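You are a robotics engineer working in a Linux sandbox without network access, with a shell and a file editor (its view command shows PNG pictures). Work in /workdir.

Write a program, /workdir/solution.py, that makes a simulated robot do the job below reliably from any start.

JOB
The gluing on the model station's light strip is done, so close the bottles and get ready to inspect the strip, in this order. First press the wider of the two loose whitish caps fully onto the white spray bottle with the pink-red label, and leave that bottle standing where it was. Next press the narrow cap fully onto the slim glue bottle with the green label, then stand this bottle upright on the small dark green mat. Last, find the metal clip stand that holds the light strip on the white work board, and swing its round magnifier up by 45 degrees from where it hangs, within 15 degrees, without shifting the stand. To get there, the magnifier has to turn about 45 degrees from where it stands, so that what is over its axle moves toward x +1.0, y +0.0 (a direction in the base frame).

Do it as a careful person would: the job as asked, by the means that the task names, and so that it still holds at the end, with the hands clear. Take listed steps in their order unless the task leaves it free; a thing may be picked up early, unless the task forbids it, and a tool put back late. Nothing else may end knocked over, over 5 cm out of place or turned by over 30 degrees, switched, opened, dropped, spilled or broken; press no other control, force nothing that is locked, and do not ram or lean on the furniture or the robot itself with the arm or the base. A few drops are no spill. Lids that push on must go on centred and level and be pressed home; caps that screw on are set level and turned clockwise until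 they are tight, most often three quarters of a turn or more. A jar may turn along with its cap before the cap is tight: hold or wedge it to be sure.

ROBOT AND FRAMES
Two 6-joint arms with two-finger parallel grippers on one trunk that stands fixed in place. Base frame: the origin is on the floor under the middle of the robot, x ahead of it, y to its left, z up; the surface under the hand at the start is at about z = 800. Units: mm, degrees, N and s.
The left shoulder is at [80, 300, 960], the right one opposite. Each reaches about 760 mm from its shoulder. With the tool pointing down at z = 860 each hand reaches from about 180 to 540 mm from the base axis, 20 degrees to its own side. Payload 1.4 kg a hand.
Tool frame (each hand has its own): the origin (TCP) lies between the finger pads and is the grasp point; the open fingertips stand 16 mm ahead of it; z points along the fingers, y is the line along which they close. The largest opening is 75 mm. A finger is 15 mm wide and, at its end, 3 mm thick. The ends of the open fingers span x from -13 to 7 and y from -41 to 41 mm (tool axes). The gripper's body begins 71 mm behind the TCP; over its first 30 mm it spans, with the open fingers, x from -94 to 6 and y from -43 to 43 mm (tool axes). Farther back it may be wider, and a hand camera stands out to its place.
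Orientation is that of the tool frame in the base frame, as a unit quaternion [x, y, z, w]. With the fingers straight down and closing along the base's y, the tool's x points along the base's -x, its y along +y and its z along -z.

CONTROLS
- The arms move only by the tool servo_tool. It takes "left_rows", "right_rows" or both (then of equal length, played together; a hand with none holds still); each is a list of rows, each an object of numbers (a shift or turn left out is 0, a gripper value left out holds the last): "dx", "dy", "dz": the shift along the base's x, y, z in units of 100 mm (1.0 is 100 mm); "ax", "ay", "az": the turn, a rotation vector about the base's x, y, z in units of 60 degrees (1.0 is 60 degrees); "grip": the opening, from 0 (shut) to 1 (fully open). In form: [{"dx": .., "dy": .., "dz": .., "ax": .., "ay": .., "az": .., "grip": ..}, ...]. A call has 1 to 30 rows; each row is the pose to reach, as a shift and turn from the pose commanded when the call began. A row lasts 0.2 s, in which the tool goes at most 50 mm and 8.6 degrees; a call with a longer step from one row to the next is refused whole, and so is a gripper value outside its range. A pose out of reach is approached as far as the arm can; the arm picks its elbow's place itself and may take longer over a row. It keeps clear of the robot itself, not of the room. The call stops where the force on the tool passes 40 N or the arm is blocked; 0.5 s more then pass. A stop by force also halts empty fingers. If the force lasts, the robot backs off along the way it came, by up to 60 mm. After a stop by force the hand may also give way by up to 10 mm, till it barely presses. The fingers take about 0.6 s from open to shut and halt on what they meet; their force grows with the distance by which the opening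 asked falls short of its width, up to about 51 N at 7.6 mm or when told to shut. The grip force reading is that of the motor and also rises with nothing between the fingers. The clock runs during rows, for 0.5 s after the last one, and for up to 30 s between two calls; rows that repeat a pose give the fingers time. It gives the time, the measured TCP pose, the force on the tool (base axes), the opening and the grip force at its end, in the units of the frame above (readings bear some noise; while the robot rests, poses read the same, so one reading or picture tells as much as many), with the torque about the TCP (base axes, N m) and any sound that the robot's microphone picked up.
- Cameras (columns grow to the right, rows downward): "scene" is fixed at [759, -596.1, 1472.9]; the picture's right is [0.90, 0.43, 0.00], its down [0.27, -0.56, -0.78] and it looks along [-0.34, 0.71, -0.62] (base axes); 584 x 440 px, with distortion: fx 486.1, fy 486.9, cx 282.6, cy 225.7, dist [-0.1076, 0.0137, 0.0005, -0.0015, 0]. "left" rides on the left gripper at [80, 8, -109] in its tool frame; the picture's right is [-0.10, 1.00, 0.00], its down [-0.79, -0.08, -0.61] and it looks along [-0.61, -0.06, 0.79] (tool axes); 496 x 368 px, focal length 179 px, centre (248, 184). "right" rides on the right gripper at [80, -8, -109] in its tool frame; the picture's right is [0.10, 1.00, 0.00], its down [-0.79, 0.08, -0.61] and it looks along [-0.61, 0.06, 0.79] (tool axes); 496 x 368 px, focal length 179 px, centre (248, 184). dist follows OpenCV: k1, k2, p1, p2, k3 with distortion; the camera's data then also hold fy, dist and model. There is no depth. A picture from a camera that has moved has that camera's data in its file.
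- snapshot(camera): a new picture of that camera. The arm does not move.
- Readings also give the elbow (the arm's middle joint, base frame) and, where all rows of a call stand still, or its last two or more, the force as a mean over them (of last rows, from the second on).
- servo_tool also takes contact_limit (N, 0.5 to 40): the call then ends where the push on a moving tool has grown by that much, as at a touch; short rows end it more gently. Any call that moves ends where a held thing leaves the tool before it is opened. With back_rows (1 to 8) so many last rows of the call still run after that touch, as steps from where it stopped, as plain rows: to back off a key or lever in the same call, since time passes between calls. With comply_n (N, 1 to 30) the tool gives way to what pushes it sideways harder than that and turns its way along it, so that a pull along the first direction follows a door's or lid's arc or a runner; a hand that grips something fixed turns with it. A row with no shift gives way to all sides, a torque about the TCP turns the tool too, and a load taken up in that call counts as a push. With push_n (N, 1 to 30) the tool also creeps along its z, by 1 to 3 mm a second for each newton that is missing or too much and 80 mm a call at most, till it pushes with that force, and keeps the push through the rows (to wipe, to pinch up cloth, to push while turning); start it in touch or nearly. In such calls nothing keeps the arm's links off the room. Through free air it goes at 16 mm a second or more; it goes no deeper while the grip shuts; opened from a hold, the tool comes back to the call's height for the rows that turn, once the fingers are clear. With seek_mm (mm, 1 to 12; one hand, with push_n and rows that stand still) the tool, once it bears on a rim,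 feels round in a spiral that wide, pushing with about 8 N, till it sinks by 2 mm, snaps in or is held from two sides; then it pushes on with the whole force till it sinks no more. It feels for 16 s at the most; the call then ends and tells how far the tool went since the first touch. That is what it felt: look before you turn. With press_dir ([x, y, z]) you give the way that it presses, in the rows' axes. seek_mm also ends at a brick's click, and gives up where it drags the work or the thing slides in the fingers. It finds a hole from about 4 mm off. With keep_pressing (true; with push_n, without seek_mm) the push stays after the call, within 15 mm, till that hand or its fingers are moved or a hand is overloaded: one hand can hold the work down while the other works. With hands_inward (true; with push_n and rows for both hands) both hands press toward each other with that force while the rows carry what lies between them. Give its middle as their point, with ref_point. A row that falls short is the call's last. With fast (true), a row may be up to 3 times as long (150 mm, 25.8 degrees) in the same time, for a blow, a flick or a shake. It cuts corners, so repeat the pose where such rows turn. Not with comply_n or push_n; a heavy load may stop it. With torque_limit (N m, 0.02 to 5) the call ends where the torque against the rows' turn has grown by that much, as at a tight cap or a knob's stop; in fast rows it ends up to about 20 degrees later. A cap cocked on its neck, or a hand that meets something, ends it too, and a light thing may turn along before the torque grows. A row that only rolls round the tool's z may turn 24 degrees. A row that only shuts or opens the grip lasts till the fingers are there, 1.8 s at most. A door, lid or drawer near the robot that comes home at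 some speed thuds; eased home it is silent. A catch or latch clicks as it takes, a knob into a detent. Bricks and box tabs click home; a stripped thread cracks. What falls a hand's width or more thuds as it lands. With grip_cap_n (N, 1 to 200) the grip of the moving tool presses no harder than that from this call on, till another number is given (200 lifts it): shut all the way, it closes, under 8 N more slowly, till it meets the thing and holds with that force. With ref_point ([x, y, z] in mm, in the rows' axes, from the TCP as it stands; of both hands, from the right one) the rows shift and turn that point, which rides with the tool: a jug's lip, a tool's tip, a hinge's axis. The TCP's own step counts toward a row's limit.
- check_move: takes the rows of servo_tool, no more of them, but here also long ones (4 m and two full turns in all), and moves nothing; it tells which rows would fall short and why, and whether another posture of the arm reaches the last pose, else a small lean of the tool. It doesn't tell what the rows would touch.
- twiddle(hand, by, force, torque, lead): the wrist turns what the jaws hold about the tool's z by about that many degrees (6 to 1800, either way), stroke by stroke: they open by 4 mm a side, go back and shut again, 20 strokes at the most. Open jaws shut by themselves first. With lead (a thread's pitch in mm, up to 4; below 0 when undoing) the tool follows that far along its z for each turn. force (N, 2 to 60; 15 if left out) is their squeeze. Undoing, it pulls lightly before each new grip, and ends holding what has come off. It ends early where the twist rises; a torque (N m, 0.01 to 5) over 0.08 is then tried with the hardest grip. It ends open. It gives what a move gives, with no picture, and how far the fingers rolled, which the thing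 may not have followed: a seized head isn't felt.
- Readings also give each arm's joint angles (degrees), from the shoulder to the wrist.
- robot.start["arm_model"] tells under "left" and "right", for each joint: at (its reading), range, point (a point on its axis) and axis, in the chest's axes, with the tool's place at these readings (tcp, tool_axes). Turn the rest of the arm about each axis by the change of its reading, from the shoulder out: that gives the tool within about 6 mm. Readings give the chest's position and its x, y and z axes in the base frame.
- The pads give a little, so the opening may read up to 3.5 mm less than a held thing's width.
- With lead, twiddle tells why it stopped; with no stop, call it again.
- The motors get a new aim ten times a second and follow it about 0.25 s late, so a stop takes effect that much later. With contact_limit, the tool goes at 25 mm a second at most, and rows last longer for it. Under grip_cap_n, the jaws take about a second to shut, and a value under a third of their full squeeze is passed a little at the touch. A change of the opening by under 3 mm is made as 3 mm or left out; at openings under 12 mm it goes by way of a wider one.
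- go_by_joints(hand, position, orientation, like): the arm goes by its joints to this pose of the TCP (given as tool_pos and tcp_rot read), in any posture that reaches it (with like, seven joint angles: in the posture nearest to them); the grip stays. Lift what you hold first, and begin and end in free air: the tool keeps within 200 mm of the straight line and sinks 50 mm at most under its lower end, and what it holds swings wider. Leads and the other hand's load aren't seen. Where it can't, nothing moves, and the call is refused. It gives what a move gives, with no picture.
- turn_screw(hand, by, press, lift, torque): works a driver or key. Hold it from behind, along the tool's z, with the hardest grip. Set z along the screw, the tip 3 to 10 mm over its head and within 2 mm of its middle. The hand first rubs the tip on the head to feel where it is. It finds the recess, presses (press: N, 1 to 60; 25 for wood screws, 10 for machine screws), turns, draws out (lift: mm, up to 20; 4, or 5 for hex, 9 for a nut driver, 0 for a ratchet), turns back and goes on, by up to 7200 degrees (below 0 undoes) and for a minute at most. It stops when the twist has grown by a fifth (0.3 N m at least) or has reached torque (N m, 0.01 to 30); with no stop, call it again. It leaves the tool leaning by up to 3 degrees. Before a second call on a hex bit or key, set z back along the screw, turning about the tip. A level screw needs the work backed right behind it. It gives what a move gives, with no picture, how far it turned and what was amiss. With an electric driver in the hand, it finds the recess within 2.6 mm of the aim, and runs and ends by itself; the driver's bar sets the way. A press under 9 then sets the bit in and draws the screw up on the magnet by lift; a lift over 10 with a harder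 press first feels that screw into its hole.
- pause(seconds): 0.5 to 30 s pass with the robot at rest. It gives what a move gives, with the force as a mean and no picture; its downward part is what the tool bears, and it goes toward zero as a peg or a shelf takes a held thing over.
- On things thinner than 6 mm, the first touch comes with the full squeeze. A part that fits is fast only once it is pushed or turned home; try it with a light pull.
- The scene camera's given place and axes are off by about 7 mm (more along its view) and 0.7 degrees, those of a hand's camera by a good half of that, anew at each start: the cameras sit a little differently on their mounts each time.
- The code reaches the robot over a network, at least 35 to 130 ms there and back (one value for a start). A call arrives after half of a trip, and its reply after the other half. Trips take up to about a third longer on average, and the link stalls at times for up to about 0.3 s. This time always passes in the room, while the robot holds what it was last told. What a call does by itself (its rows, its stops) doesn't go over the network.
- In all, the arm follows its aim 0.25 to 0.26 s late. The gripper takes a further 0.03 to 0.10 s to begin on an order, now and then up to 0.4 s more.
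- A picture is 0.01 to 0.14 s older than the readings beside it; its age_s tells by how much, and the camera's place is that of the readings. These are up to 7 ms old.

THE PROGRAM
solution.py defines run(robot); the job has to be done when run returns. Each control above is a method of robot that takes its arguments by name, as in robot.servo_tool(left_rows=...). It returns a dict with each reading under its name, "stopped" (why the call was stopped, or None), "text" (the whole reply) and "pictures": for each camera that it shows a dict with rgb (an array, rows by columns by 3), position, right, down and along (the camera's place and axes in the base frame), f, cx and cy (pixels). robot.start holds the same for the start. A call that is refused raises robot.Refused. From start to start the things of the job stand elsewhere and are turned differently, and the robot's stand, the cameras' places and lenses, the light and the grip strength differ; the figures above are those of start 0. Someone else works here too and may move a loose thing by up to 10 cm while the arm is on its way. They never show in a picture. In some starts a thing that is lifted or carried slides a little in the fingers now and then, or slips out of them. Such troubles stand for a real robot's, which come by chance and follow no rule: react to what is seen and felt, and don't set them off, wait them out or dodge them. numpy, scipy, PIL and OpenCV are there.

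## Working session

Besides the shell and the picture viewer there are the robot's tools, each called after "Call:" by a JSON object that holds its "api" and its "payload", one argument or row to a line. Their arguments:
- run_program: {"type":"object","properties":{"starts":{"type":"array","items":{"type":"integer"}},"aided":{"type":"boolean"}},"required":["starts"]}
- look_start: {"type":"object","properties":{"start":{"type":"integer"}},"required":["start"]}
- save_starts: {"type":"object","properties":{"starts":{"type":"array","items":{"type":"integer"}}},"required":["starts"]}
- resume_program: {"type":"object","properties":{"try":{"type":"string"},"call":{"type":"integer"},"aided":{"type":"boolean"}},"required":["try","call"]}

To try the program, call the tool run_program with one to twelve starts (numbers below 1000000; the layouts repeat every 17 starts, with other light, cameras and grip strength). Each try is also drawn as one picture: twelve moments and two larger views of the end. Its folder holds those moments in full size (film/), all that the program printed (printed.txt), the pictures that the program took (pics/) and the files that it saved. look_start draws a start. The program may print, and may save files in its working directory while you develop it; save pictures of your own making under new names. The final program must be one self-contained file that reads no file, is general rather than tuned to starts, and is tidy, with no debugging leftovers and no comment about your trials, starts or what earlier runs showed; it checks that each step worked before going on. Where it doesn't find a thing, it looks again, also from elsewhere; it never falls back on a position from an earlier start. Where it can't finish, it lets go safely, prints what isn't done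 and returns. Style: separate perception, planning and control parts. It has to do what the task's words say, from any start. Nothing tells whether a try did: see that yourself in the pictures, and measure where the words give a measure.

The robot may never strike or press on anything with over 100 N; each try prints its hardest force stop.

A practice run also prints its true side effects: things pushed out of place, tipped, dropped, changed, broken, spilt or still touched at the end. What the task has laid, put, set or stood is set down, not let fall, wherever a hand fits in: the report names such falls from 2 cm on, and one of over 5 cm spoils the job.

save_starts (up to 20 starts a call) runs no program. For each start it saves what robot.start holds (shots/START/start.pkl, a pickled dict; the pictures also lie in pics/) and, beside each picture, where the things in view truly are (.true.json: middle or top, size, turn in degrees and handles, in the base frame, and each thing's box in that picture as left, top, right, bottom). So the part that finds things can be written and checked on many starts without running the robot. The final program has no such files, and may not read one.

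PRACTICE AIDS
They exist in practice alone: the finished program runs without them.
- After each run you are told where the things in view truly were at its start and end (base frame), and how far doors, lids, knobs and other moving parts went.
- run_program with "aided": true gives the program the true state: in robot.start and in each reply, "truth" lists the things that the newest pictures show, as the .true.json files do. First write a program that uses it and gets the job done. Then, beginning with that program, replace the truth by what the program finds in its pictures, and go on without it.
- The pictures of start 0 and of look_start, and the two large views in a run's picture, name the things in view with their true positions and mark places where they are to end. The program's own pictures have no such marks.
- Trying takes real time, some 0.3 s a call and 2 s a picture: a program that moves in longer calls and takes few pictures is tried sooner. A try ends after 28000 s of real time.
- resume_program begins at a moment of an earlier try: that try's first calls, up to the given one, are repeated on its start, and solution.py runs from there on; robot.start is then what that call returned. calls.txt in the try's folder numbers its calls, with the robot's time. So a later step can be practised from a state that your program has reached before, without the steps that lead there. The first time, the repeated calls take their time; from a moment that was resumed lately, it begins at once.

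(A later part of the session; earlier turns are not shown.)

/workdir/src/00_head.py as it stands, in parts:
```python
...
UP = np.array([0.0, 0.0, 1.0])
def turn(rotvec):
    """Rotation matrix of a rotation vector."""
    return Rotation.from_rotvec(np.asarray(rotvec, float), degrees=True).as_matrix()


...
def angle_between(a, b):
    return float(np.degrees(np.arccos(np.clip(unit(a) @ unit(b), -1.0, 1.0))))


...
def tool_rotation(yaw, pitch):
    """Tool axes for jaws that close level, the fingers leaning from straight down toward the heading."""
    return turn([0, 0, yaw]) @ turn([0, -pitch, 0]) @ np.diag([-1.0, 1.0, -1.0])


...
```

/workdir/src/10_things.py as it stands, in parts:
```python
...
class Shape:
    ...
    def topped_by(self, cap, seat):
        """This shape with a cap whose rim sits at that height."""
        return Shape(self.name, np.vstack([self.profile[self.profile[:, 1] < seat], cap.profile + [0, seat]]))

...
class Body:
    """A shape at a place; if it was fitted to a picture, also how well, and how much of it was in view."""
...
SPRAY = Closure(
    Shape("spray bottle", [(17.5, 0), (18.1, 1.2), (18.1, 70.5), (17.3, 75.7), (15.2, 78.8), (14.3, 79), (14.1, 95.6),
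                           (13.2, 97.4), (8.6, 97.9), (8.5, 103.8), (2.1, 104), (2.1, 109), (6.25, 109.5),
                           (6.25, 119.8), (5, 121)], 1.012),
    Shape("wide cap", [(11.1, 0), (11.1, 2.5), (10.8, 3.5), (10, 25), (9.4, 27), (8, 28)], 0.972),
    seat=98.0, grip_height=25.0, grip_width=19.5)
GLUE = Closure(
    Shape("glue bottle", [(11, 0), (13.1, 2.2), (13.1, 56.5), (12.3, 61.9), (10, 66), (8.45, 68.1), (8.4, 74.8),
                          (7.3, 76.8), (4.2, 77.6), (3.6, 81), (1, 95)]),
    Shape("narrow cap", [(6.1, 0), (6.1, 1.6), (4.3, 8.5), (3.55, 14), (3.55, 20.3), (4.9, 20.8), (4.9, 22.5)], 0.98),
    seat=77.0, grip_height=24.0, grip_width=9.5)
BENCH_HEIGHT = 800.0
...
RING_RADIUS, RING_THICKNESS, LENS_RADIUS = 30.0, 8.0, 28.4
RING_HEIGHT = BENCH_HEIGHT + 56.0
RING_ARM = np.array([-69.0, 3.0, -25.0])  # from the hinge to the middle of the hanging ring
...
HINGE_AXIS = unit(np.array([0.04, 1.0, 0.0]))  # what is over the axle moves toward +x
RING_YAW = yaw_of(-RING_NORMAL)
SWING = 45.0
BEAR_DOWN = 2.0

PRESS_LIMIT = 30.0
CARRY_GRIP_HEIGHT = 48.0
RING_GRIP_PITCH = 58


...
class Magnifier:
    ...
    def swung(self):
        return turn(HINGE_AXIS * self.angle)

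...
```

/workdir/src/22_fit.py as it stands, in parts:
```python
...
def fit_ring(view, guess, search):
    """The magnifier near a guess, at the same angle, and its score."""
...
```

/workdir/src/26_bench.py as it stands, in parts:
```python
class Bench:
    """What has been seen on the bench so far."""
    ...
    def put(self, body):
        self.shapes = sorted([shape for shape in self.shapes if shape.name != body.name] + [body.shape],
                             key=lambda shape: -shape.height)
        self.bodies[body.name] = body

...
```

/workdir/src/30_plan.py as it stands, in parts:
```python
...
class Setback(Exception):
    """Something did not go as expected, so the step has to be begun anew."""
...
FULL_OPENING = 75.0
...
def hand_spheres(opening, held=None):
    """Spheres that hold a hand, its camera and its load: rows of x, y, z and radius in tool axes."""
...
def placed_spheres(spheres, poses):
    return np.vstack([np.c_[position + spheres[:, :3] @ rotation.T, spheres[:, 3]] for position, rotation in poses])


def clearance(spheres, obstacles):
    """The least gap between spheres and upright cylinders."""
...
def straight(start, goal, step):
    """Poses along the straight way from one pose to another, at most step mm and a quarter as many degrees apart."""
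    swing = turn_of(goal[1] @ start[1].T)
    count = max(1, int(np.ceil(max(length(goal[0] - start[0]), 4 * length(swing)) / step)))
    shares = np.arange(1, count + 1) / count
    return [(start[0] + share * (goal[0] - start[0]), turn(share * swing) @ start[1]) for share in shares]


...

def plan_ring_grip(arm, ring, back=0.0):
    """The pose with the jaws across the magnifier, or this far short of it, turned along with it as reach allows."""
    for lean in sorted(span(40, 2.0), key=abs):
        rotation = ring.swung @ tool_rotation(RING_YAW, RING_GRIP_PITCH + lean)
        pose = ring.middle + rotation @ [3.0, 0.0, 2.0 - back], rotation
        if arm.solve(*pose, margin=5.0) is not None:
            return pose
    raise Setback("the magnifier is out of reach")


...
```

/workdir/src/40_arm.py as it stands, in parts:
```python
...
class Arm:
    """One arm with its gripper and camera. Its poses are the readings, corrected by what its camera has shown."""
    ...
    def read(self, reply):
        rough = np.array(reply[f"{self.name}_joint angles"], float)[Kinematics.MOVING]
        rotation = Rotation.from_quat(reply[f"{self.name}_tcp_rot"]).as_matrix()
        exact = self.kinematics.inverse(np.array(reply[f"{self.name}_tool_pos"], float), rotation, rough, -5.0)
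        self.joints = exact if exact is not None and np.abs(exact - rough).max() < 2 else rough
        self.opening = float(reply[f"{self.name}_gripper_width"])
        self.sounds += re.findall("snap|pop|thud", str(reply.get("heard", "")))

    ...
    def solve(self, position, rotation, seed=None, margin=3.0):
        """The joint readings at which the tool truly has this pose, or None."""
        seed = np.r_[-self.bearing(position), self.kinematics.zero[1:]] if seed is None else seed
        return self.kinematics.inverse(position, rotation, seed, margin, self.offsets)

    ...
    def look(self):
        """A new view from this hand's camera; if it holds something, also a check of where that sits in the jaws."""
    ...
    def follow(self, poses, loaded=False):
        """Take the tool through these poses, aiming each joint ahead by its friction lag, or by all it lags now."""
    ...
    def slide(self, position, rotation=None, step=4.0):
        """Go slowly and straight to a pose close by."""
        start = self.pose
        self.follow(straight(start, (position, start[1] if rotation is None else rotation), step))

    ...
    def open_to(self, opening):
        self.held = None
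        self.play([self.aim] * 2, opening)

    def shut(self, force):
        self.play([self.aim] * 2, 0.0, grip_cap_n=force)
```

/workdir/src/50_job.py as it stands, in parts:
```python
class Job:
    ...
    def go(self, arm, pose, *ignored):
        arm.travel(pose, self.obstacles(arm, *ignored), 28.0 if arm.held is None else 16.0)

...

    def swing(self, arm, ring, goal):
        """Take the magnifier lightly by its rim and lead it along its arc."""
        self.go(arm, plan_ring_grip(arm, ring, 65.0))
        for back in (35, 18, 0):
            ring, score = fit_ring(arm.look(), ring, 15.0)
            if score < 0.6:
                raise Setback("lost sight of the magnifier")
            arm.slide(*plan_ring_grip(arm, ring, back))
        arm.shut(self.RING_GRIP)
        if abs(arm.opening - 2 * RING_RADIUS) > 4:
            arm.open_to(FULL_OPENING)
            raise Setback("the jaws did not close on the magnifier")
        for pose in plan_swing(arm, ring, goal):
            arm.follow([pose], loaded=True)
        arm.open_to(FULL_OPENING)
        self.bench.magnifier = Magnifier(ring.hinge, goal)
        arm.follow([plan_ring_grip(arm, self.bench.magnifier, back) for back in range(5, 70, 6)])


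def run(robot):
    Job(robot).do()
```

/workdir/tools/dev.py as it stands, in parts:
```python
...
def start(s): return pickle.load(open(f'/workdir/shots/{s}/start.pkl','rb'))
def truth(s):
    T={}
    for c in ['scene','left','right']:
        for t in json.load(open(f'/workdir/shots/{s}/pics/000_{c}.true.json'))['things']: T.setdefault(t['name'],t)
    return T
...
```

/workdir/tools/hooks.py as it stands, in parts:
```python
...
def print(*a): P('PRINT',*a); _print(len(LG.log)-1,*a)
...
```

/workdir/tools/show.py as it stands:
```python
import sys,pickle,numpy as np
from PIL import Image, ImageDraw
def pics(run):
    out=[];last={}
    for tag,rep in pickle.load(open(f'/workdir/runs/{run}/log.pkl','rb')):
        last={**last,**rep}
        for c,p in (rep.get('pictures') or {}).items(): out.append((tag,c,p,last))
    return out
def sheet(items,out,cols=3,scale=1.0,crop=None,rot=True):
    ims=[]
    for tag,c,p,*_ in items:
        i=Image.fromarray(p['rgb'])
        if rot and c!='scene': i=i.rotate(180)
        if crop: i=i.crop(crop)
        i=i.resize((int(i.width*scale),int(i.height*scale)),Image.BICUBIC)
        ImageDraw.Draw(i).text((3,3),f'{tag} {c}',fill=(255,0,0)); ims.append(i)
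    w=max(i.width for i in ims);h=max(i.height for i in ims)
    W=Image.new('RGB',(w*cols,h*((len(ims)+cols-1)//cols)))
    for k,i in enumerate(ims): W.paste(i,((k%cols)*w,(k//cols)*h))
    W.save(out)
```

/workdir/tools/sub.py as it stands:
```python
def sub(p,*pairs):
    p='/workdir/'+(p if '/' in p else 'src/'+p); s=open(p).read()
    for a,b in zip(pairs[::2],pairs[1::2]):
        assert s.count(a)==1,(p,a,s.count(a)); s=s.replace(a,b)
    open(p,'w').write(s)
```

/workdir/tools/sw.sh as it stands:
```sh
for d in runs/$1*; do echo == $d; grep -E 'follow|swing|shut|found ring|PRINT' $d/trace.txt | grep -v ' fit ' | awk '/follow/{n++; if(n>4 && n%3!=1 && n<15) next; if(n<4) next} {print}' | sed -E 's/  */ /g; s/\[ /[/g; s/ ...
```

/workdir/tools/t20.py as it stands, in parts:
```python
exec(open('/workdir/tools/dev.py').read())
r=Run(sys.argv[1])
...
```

Call:
{"api": "run_program", "payload": {
  "starts": [17,5,12],
  "aided": true
}}

```text
start 17: the program ran to its end; ended at 57 s after 32 calls; force stops 0; side effects: stand lens is still touched; picture: runs/021_start17/film.png
truly, at the start (base frame, mm): glue activator bottle middle [414.0, -14.0, 852.0], turned -167.0 degrees; instant glue bottle middle [475.0, 125.0, 847.0], turned 54.0 degrees; small craft mat middle [654.0, -22.0, 803.0], turned -90.0 degrees; magnifier middle [669.0, 135.0, 856.0], turned to -0.2 degrees (shut -5.0, open 95.0); glue cap middle [490.0, 230.0, 811.0], turned -90.0 degrees; spray cap middle [500.0, -110.0, 814.0], turned -90.0 degrees; activator spray button middle [414.0, -14.0, 915.0], slid to -0.0 (shut 0.0, open 5.0); notched model roof middle [670.0, 400.0, 810.0], turned -84.0 degrees; spare-clamp wing nut middle [739.0, 219.0, 863.0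], turned to -0.0 degrees (shut -180.0, open 90.0); model entrance steps middle [630.0, 560.0, 806.0], turned -86.0 degrees; magnifier wing nut middle [725.0, 131.0, 886.0], turned to 0.0 degrees (shut -180.0, open 90.0); model wall panel middle [510.0, -650.0, 801.0], turned -90.0 degrees; stand cross bar middle [750.0, 147.0, 876.0], turned to -0.0 degrees (shut -60.0, open 60.0); helping-hands stand middle [750.0, 136.0, 851.0], turned -91.0 degrees; green circuit board middle [725.0, 502.0, 801.0], turned -98.0 degrees; pliers handle middle [744.0, -114.0, 828.0], turned to 34.0 degrees (shut 0.0, open 50.0)
truly, at the end (base frame, mm): glue activator bottle middle [414.0, -14.0, 852.0], turned -167.0 degrees; instant glue bottle middle [475.0, 125.0, 847.0], turned 54.0 degrees; small craft mat middle [654.0, -22.0, 803.0], turned -90.0 degrees; magnifier middle [668.0, 134.0, 873.0], turned to 12.5 degrees (shut -5.0, open 95.0); magnifier wing nut middle [730.0, 130.0, 890.0], turned to 0.0 degrees (shut -180.0, open 90.0); helping-hands stand middle [752.0, 135.0, 852.0], turned -91.0 degrees; stand cross bar middle [752.0, 146.0, 876.0], turned to -0.1 degrees (shut -60.0, open 60.0); spare clamp pin middle [730.0, 218.0, 851.0], turned to -0.0 degrees (shut -50.0, open 50.0); spare-clamp wing nut middle [741.0, 218.0, 862.0], turned to -0.0 degrees (shut -180.0, open 90.0); clip arm middle [767.0, 77.0, 922.0], turned to -0.0 degrees (shut -60.0, open 60.0); crocodile clip middle [777.0, 74.0, 929.0], turned to -0.1 degrees (shut 0.0, open 26.0); blue strip lead middle [755.0, 12.0, 847.0]; wired light strip middle [780.0, 69.0, 948.0], turned -96.0 degrees; masking tape roll middle [856.0, 98.0, 848.0], turned -132.0 degrees; yellow strip lead middle [767.0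, -50.0, 882.0]; glue cap middle [490.0, 230.0, 811.0], turned -90.0 degrees
truly, parts that move: magnifier turns from -5 (shut) to 95 (open) degrees: -0.2 at the start, -0.2 to 12.5 on the way, 12.5 at the end; activator spray button slides from 0 (shut) to 5 (open) mm: -0 at the start, -0 to -0 on the way, -0 at the end; spare-clamp wing nut turns from -180 (shut) to 90 (open) degrees: -0 at the start, -0 to -0 on the way, -0 at the end; magnifier wing nut turns from -180 (shut) to 90 (open) degrees: 0 at the start, 0 to 0 on the way, 0 at the end; stand cross bar turns from -60 (shut) to 60 (open) degrees: -0 at the start, -0.1 to -0 on the way, -0.1 at the end; pliers handle turns from 0 (shut) to 50 (open) degrees: 34 at the start, 34 to 34 on the way, 34 at the end; clip wing nut turns from -180 (shut) to 90 (open) degrees: 0 at the start, 0 to 0 on the way, 0 at the end; clip arm turns from -60 (shut) to 60 (open) degrees: -0 at the start, -0 to -0 on the way, -0 at the end
32 Traceback (most recent call last):
  File "solution.py", line 1571, in run
    JOB=Job(LG); JOB.do()
                 ~~~~~~^^
  File "solution.py", line 1580, in do
    self.find_station(); self.raise_magnifier()
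                         ~~~~~~~~~~~~~~~~~~~~^^
  File "solution.py", line 1456, in raise_magnifier
    self.swing(arm, ring, SWING + 2)
    ~~~~~~~~~~^^^^^^^^^^^^^^^^^^^^^^
  File "solution.py", line 1477, in swing
    arm.follow([pose], loaded=True)
    ~~~~~~~~~~^^^^^^^^^^^^^^^^^^^^^
  File "solution.py", line 1520, in wrapped
    r=f(*a,**k); after(r,*a,**k); return r
  File "solution.py", line 1114, in follow
    raise Setback(f"a pose is out of the {self.name} arm's reach")
<run_path>.Setback: a pose is out of the left arm's reach

start 5: the program ran to its end; ended at 58 s after 35 calls; force stops 0; side effects: stand lens is still touched; picture: runs/021_start5/film.png
truly, at the start (base frame, mm): glue activator bottle middle [385.0, 63.0, 852.0], turned -121.0 degrees; instant glue bottle middle [451.0, 4.0, 847.0], turned -77.0 degrees; small craft mat middle [604.0, -72.0, 803.0], turned -90.0 degrees; magnifier middle [619.0, 85.0, 856.0], turned to -0.2 degrees (shut -5.0, open 95.0); glue cap middle [440.0, 180.0, 811.0], turned -90.0 degrees; spray cap middle [450.0, -160.0, 814.0], turned -90.0 degrees; activator spray button middle [385.0, 63.0, 915.0], slid to -0.0 (shut 0.0, open 5.0); notched model roof middle [620.0, 350.0, 810.0], turned -84.0 degrees; model entrance steps middle [580.0, 510.0, 806.0], turned -86.0 degrees; spare clamp pin middle [679.0, 169.0, 851.0], turned to -0.0 degrees (shut -50.0, open 50.0); spare-clamp wing nut middle [689.0, 169.0, 863.0], turned to -0.0 degrees (shut -180.0, open 90.0); green circuit board middle [675.0, 452.0, 801.0], turned -98.0 degrees; pliers handle middle [694.0, -164.0, 828.0], turned to 34.0 degrees (shut 0.0, open 50.0); magnifier wing nut middle [675.0, 81.0, 886.0], turned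 to 0.0 degrees (shut -180.0, open 90.0); long-nose pliers middle [732.0, -171.0, 828.0], turned 63.0 degrees; stand cross bar middle [700.0, 97.0, 876.0], turned to -0.0 degrees (shut -60.0, open 60.0)
truly, at the end (base frame, mm): glue activator bottle middle [385.0, 63.0, 852.0], turned -121.0 degrees; instant glue bottle middle [451.0, 4.0, 847.0], turned -77.0 degrees; small craft mat middle [604.0, -72.0, 803.0], turned -90.0 degrees; magnifier middle [617.0, 82.0, 888.0], turned to 25.7 degrees (shut -5.0, open 95.0); magnifier wing nut middle [681.0, 78.0, 891.0], turned to 0.0 degrees (shut -180.0, open 90.0); stand cross bar middle [702.0, 95.0, 876.0], turned to -0.2 degrees (shut -60.0, open 60.0); helping-hands stand middle [702.0, 84.0, 851.0], turned -91.0 degrees; spare clamp pin middle [680.0, 166.0, 851.0], turned to -0.0 degrees (shut -50.0, open 50.0); spare-clamp wing nut middle [691.0, 167.0, 862.0], turned to 0.0 degrees (shut -180.0, open 90.0); clip arm middle [717.0, 25.0, 921.0], turned to -0.0 degrees (shut -60.0, open 60.0); crocodile clip middle [727.0, 22.0, 928.0], turned to -0.1 degrees (shut 0.0, open 26.0); wired light strip middle [729.0, 17.0, 947.0], turned -96.0 degrees; blue strip lead middle [705.0, -39.0, 847.0]; masking tape roll middle [806.0, 48.0, 848.0], turned -132.0 degrees; yellow strip lead middle [717.0, -102.0, 882.0]; glue cap middle [440.0, 180.0, 811.0], turned -90.0 degrees
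truly, parts that move: magnifier turns from -5 (shut) to 95 (open) degrees: -0.2 at the start, -0.2 to 25.7 on the way, 25.7 at the end; activator spray button slides from 0 (shut) to 5 (open) mm: -0 at the start, -0 to -0 on the way, -0 at the end; spare clamp pin turns from -50 (shut) to 50 (open) degrees: -0 at the start, -0 to -0 on the way, -0 at the end; spare-clamp wing nut turns from -180 (shut) to 90 (open) degrees: -0 at the start, -0 to -0 on the way, 0 at the end; pliers handle turns from 0 (shut) to 50 (open) degrees: 34 at the start, 34 to 34 on the way, 34 at the end; magnifier wing nut turns from -180 (shut) to 90 (open) degrees: 0 at the start, 0 to 0 on the way, 0 at the end; stand cross bar turns from -60 (shut) to 60 (open) degrees: -0 at the start, -0.2 to -0 on the way, -0.2 at the end; clip wing nut turns from -180 (shut) to 90 (open) degrees: 0 at the start, 0 to 0 on the way, 0 at the end
35 Traceback (most recent call last):
  File "solution.py", line 1571, in run
    JOB=Job(LG); JOB.do()
                 ~~~~~~^^
  File "solution.py", line 1580, in do
    self.find_station(); self.raise_magnifier()
                         ~~~~~~~~~~~~~~~~~~~~^^
  File "solution.py", line 1456, in raise_magnifier
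    self.swing(arm, ring, SWING + 2)
    ~~~~~~~~~~^^^^^^^^^^^^^^^^^^^^^^
  File "solution.py", line 1477, in swing
    arm.follow([pose], loaded=True)
    ~~~~~~~~~~^^^^^^^^^^^^^^^^^^^^^
  File "solution.py", line 1520, in wrapped
    r=f(*a,**k); after(r,*a,**k); return r
  File "solution.py", line 1114, in follow
    raise Setback(f"a pose is out of the {self.name} arm's reach")
<run_path>.Setback: a pose is out of the left arm's reach

start 12: the program ran to its end; ended at 67 s after 38 calls; force stops 0; side effects: stand lens is still touched; picture: runs/021_start12/film.png
truly, at the start (base frame, mm): glue activator bottle middle [452.0, -108.0, 852.0], turned -90.0 degrees; instant glue bottle middle [328.0, 183.0, 847.0], turned -126.0 degrees; small craft mat middle [554.0, -22.0, 803.0], turned -90.0 degrees; magnifier middle [569.0, 135.0, 856.0], turned to -0.2 degrees (shut -5.0, open 95.0); glue cap middle [390.0, 230.0, 811.0], turned -90.0 degrees; activator spray button middle [452.0, -108.0, 915.0], slid to -0.0 (shut 0.0, open 5.0); spray cap middle [400.0, -110.0, 814.0], turned -90.0 degrees; notched model roof middle [570.0, 400.0, 810.0], turned -84.0 degrees; spare clamp pin middle [629.0, 219.0, 851.0], turned to -0.0 degrees (shut -50.0, open 50.0); spare-clamp wing nut middle [639.0, 219.0, 863.0], turned to -0.0 degrees (shut -180.0, open 90.0); magnifier wing nut middle [625.0, 131.0, 886.0], turned to 0.0 degrees (shut -180.0, open 90.0); stand cross bar middle [650.0, 147.0, 876.0], turned to -0.0 degrees (shut -60.0, open 60.0); helping-hands stand middle [650.0, 136.0, 851.0], turned -91.0 degrees; bar wing nut middle [663.0, 154.0, 879.0], turned to -0.0 degrees (shut -180.0, open 90.0); model entrance steps middle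 [530.0, 560.0, 806.0], turned -86.0 degrees; pliers handle middle [644.0, -114.0, 828.0], turned to 34.0 degrees (shut 0.0, open 50.0)
truly, at the end (base frame, mm): glue activator bottle middle [452.0, -108.0, 852.0], turned -90.0 degrees; instant glue bottle middle [328.0, 183.0, 847.0], turned -126.0 degrees; small craft mat middle [554.0, -22.0, 803.0], turned -90.0 degrees; magnifier middle [573.0, 133.0, 901.0], turned to 35.4 degrees (shut -5.0, open 95.0); magnifier wing nut middle [637.0, 130.0, 893.0], turned to 0.0 degrees (shut -180.0, open 90.0); stand cross bar middle [655.0, 146.0, 876.0], turned to -0.1 degrees (shut -60.0, open 60.0); clip wing nut middle [654.0, 87.0, 897.0], turned to 0.0 degrees (shut -180.0, open 90.0); helping-hands stand middle [656.0, 135.0, 852.0], turned -90.0 degrees; bar wing nut middle [669.0, 154.0, 879.0], turned to -0.0 degrees (shut -180.0, open 90.0); clip arm middle [672.0, 78.0, 924.0], turned to -0.1 degrees (shut -60.0, open 60.0); spare clamp pin middle [632.0, 217.0, 849.0], turned to -0.0 degrees (shut -50.0, open 50.0); spare-clamp wing nut middle [643.0, 218.0, 861.0], turned to 0.0 degrees (shut -180.0, open 90.0); crocodile clip middle [682.0, 76.0, 930.0], turned to -0.1 degrees (shut 0.0, open 26.0); wired light strip middle [684.0, 71.0, 950.0], turned -95.0 degrees; blue strip lead middle [660.0, 15.0, 847.0]; masking tape roll middle [756.0, 98.0, 848.0], turned -132.0 degrees
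truly, parts that move: magnifier turns from -5 (shut) to 95 (open) degrees: -0.2 at the start, -0.2 to 35.4 on the way, 35.4 at the end; activator spray button slides from 0 (shut) to 5 (open) mm: -0 at the start, -0 to -0 on the way, -0 at the end; spare clamp pin turns from -50 (shut) to 50 (open) degrees: -0 at the start, -0 to -0 on the way, -0 at the end; spare-clamp wing nut turns from -180 (shut) to 90 (open) degrees: -0 at the start, -0 to -0 on the way, 0 at the end; magnifier wing nut turns from -180 (shut) to 90 (open) degrees: 0 at the start, 0 to 0 on the way, 0 at the end; stand cross bar turns from -60 (shut) to 60 (open) degrees: -0 at the start, -0.1 to -0 on the way, -0.1 at the end; bar wing nut turns from -180 (shut) to 90 (open) degrees: -0 at the start, -0 to -0 on the way, -0 at the end; pliers handle turns from 0 (shut) to 50 (open) degrees: 34 at the start, 34 to 34 on the way, 34 at the end
38 Traceback (most recent call last):
  File "solution.py", line 1571, in run
    JOB=Job(LG); JOB.do()
                 ~~~~~~^^
  File "solution.py", line 1580, in do
    self.find_station(); self.raise_magnifier()
                         ~~~~~~~~~~~~~~~~~~~~^^
  File "solution.py", line 1456, in raise_magnifier
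    self.swing(arm, ring, SWING + 2)
    ~~~~~~~~~~^^^^^^^^^^^^^^^^^^^^^^
  File "solution.py", line 1477, in swing
    arm.follow([pose], loaded=True)
    ~~~~~~~~~~^^^^^^^^^^^^^^^^^^^^^
  File "solution.py", line 1520, in wrapped
    r=f(*a,**k); after(r,*a,**k); return r
  File "solution.py", line 1114, in follow
    raise Setback(f"a pose is out of the {self.name} arm's reach")
<run_path>.Setback: a pose is out of the left arm's reach
```

```bash
cd /workdir; bash tools/sw.sh 021
```

```text
== runs/021_start12
17 found ring err [-11. -3.9 -9.3] score 0.70
27 follow miss [-0.1 1.5 0.4] w 75 ring -0.20 stand [0. 0. 0.] -91 0 pz 0 rot [0.2 -0. 0. ]
28 shut left w 59 f 10.70
31 follow miss [1. 1.6 0.1] w 59 ring 9 stand [1. 0. 1.] -91 1 pz 1 rot [0.2 -0.1 0.3]
34 follow miss [-0.3 0.3 -1.4] w 59 ring 20 stand [3. -1. 1.] -90 2 pz 1 rot [0.1 0.3 -0.1]
37 follow miss [-1.7 -0.1 -0.3] w 59 ring 31.10 stand [4. -1. 1.] -90 2 pz 1 rot [0. 0.4 0.1]
38 PRINT Traceback (most recent call last):
 self.swing(arm, ring, SWING + 2)
 File "solution.py", line 1477, in swing
 arm.follow([pose], loaded=True)
 File "solution.py", line 1114, in follow
== runs/021_start17
17 found ring err [-6.3 13.9 -16.9] score 0.66
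27 follow miss [0.3 0.5 2.8] w 75 ring -0.20 stand [0. 0. 0.] -91 0 pz 0 rot [0. -0.2 -0.2]
28 shut left w 59.20 f 8.80
31 follow miss [0. 0.9 0.1] w 59.20 ring 9.50 stand [1. -1. 0.] -91 0 pz 0 rot [0.2 0. -0.1]
32 PRINT Traceback (most recent call last):
 self.swing(arm, ring, SWING + 2)
 File "solution.py", line 1477, in swing
 File "solution.py", line 1114, in follow
== runs/021_start5
17 found ring err [-7.3 6.4 -8.2] score 0.63
27 follow miss [-0.8 -0.1 0.6] w 75 ring -0.20 stand [0. 0. 0.] -91 0 pz 0 rot [0. 0.1 -0.2]
28 shut left w 59.50 f 11.70
31 follow miss [-0.1 1.4 1. ] w 59.50 ring 10.90 stand [0. -1. 0.] -91 0 pz 0 rot [0.4 0.3 0.2]
34 follow miss [0.7 0.5 1.5] w 59.50 ring 21.90 stand [2. -2. 0.] -91 0 pz 0 rot [0. -0.3 0.2]
35 PRINT Traceback (most recent call last):
 self.swing(arm, ring, SWING + 2)
 File "solution.py", line 1477, in swing
 File "solution.py", line 1114, in follow
```

```bash
cd /workdir; cat > tools/t21.py <<'E'
exec(open('/workdir/tools/dev.py').read())
class R: pass
R.start=start(0); arm=Arm(R,'left'); K=arm.kinematics; print(K.limits.T, K.points[1])
for x,y in [(669,135),(569,135),(669,35)]:
    ring=Magnifier(np.array([x,y,856.])-RING_ARM)
    for ang in (0,15,30,50):
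        g=Magnifier(ring.hinge,ang); row=[]
        for lean in (-20,-10,0,10,20):
            rot=g.swung@tool_rotation(RING_YAW,58+lean); j=arm.solve(g.middle,rot,margin=0.); row.append('-' if j is None else str(np.round(j).astype(int)[1:]).replace('  ',' '))
        print(x,y,ang,*row)
E
python tools/t21.py
```

```text
[[-148.  -88.    2.  -88.    2. -118.]
 [ 173.  118.  175.   88.  178.  118.]] [ 80.  299.7 960.1]
669 135 0 - [ 59 54 22 69 -20] [ 53 72  1 65 -17] [ 52 83 -20 61 -13] [ 54 91 -40 58 -8]
669 135 15 - - [ 64 39 37 63 -16] [ 54 64 11 60 -12] [ 51 79 -12 58 -6]
669 135 30 - - - - [58 53 22 57 -5]
669 135 50 - - - - -
569 135 0 [ 41 83 21 75 -20] [ 36 96  3 71 -19] [ 34 107 -16 66 -16] [ 35 116 -36 63 -12] [ 40 121 -57 60 -7]
569 135 15 [ 54 52 54 72 -20] [ 43 73 33 68 -17] [ 37 89 13 64 -14] [ 33 102 -6 61 -10] [ 33 113 -27 59 -5]
569 135 30 - [ 66 23 74 65 -17] [ 48 61 45 62 -14] [39 81 24 60 -9] [34 96 3 58 -4]
569 135 50 - - - - [48 58 45 56 -3]
669 35 0 - [ 70 33 30 76 -13] [ 60 60  4 73 -11] [ 57 74 -18 71 -8] [ 58 82 -37 69 -5]
669 35 15 - - - [61 53 13 68 -5] [ 56 70 -10 67 -1]
669 35 30 - - - - [65 40 24 64 2]
669 35 50 - - - - -
```

```bash
cd /workdir; cat > /tmp/p.py <<'E'
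import sys; sys.path.insert(0,'/workdir/tools')
from sub import sub
s=open('/workdir/src/30_plan.py').read()
a=s.index('def plan_ring_grip')
s=s[:a]+'''def ring_grip_pose(ring, rotation, back=0.0):
    """The pose with the jaws across the magnifier, or this far short of it."""
    return ring.middle + rotation @ [3.0, 0.0, 2.0 - back], rotation


def plan_stroke(arm, pose, ring, goal):
    """Angles and poses that turn the gripped magnifier toward the goal, as far as the arm reaches."""
    stroke, pivot = [], ring.hinge + PIVOT_SHIFT
    for angle in np.linspace(ring.angle, goal, 2 + int(abs(goal - ring.angle) / 4))[1:]:
        swung = turn(HINGE_AXIS * (angle - ring.angle))
        bear_down = BEAR_DOWN * min(abs(angle - ring.angle) / 12, 1) * UP
        turned = pivot + swung @ (pose[0] - pivot) - bear_down, swung @ pose[1]
        if arm.solve(*turned, margin=7.0) is None:
            break
        stroke.append((angle, turned))
    return stroke


def plan_ring_grip(arm, ring, goal, obstacles):
    """How to turn the hand for a grip on the magnifier: just flat enough to reach the goal, if there is room."""
    bench_height = ring.hinge[2] + RING_ARM[2] - RING_HEIGHT + BENCH_HEIGHT
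    obstacles = np.vstack([obstacles[obstacles[:, 3] < 20], [0, 0, bench_height, 5000]])
    best, best_left = None, np.inf
    for pitch in range(56, 120, 2):
        pose = ring_grip_pose(ring, ring.swung @ tool_rotation(RING_YAW, pitch))
        if clearance(placed_spheres(hand_spheres(FULL_OPENING), [pose]), obstacles) > 14 and arm.solve(*pose) is not None:
            left = min((abs(goal - angle) for angle, _ in plan_stroke(arm, pose, ring, goal)), default=np.inf)
            if left < best_left:
                best, best_left = pose[1], left
    if best is None:
        raise Setback("the magnifier is out of reach")
    return best
'''
open('/workdir/src/30_plan.py','w').write(s)
sub('10_things.py','''BEAR_DOWN = 2.0
''','''BEAR_DOWN = 2.0
PIVOT_SHIFT = np.array([0.0, 0.0, 6.0])
''','RING_GRIP_PITCH = 58\n','')
s=open('/workdir/src/50_job.py').read()
a=s.index('    def swing('); b=s.index('def run(robot)')
s=s[:a]+'''    def swing(self, arm, ring, goal):
        """Take the magnifier by its rim and turn it about its hinge, in as many strokes as the arm's reach needs."""
        obstacles = self.obstacles(arm)
        rotation = plan_ring_grip(arm, ring, goal, obstacles)
        self.go(arm, ring_grip_pose(ring, rotation, 65.0))
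        for back in (35, 18, 0):
            ring, score = fit_ring(arm.look(), ring, 15.0)
            if score < 0.6:
                raise Setback("lost sight of the magnifier")
            arm.slide(*ring_grip_pose(ring, rotation, back))
        try:
            for _ in range(4):
                arm.shut(self.RING_GRIP)
                if abs(arm.opening - 2 * RING_RADIUS) > 4:
                    raise Setback("the jaws did not close on the magnifier")
                gripped = (ring.middle - arm.pose[0]) @ arm.pose[1]
                for angle, pose in plan_stroke(arm, arm.pose, ring, goal):
                    arm.follow([pose], loaded=True)
                    ring.angle = angle
                ring.hinge = ring.hinge + arm.pose[0] + arm.pose[1] @ gripped - ring.middle
                arm.open_to(FULL_OPENING)
                if abs(goal - ring.angle) < 3:
                    break
                arm.slide(*ring_grip_pose(ring, plan_ring_grip(arm, ring, goal, obstacles)), step=6.0)
        finally:
            self.bench.magnifier = ring
            arm.open_to(FULL_OPENING)
            arm.slide(*ring_grip_pose(ring, turn(10 * -arm.pose[1][:, 1]) @ arm.pose[1], 65.0), step=8.0)


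'''+s[b:]
s=s.replace('self.swing(arm, ring, SWING + 2)','self.swing(arm, ring, SWING + 1)')
open('/workdir/src/50_job.py','w').write(s)
E
python /tmp/p.py; cat > tools/t21.py <<'E'
exec(open('/workdir/tools/dev.py').read())
class R: pass
R.start=start(0); arm=Arm(R,'left')
for s in range(17):
    T=truth(s); b=Bench(); m=np.array(T['small craft mat']['centre'],float)
    b.put(Body(SPRAY.bottle.topped_by(SPRAY.cap,98),np.r_[T['glue activator bottle']['centre'][:2],800],UP)); b.put(Body(GLUE.bottle.topped_by(GLUE.cap,77),m,UP))
    ring=Magnifier(np.array([m[0]+15,m[1]+157,848.])-RING_ARM); row=[]; t=time.process_time()
    for k in range(4):
        rot=plan_ring_grip(arm,ring,46,b.obstacles()); pose=ring_grip_pose(ring,rot); st=plan_stroke(arm,pose,ring,46); ring.angle=st[-1][0]
        row.append('p%.0f->%.0f a%.0f'%(angle_between(rot[:,2],-UP),angle_between(st[-1][1][1][:,2],-UP),ring.angle))
        if ring.angle>43: break
    r=st[-1][1][1]; r2=turn(-10*r[:,1])@r
    print(s,m[:2],row,'retreat pitch %.0f'%angle_between(r2[:,2],-UP),all(arm.solve(*p,margin=0.5) is not None for p in straight(st[-1][1],ring_grip_pose(ring,r2,65),8)),'%.1f'%(time.process_time()-t))
E
python tools/t21.py
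```

```text
0 [654. -22.] ['p60->46 a19', 'p69->53 a42', 'p56->54 a46'] retreat pitch 62 True 0.3
1 [604. -22.] ['p60->39 a31', 'p53->44 a46'] retreat pitch 52 True 0.2
2 [ 554. -122.] ['p58->35 a34', 'p45->39 a46'] retreat pitch 47 True 0.2
3 [ 654. -122.] ['p58->49 a12', 'p63->52 a27', 'p71->57 a46'] retreat pitch 66 True 0.2
4 [ 654. -122.] ['p58->49 a12', 'p63->52 a27', 'p71->57 a46'] retreat pitch 66 True 0.2
5 [604. -72.] ['p58->39 a27', 'p58->46 a46'] retreat pitch 54 True 0.2
6 [ 604. -122.] ['p60->41 a27', 'p60->47 a46'] retreat pitch 55 True 0.2
7 [654. -22.] ['p60->46 a19', 'p69->53 a42', 'p56->54 a46'] retreat pitch 62 True 0.3
8 [554. -72.] ['p58->34 a38', 'p42->38 a46'] retreat pitch 46 True 0.2
9 [604. -72.] ['p58->39 a27', 'p58->46 a46'] retreat pitch 54 True 0.2
10 [554. -72.] ['p58->34 a38', 'p42->38 a46'] retreat pitch 46 True 0.2
11 [654. -72.] ['p58->47 a15', 'p66->52 a34', 'p63->55 a46'] retreat pitch 64 True 0.3
12 [554. -22.] ['p60->34 a42', 'p38->37 a46'] retreat pitch 44 True 0.1
13 [604. -22.] ['p60->39 a31', 'p53->44 a46'] retreat pitch 52 True 0.2
14 [ 604. -122.] ['p60->41 a27', 'p60->47 a46'] retreat pitch 55 True 0.2
15 [654. -72.] ['p58->47 a15', 'p66->52 a34', 'p63->55 a46'] retreat pitch 64 True 0.3
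16 [ 654. -122.] ['p58->49 a12', 'p63->52 a27', 'p71->57 a46'] retreat pitch 66 True 0.2
```

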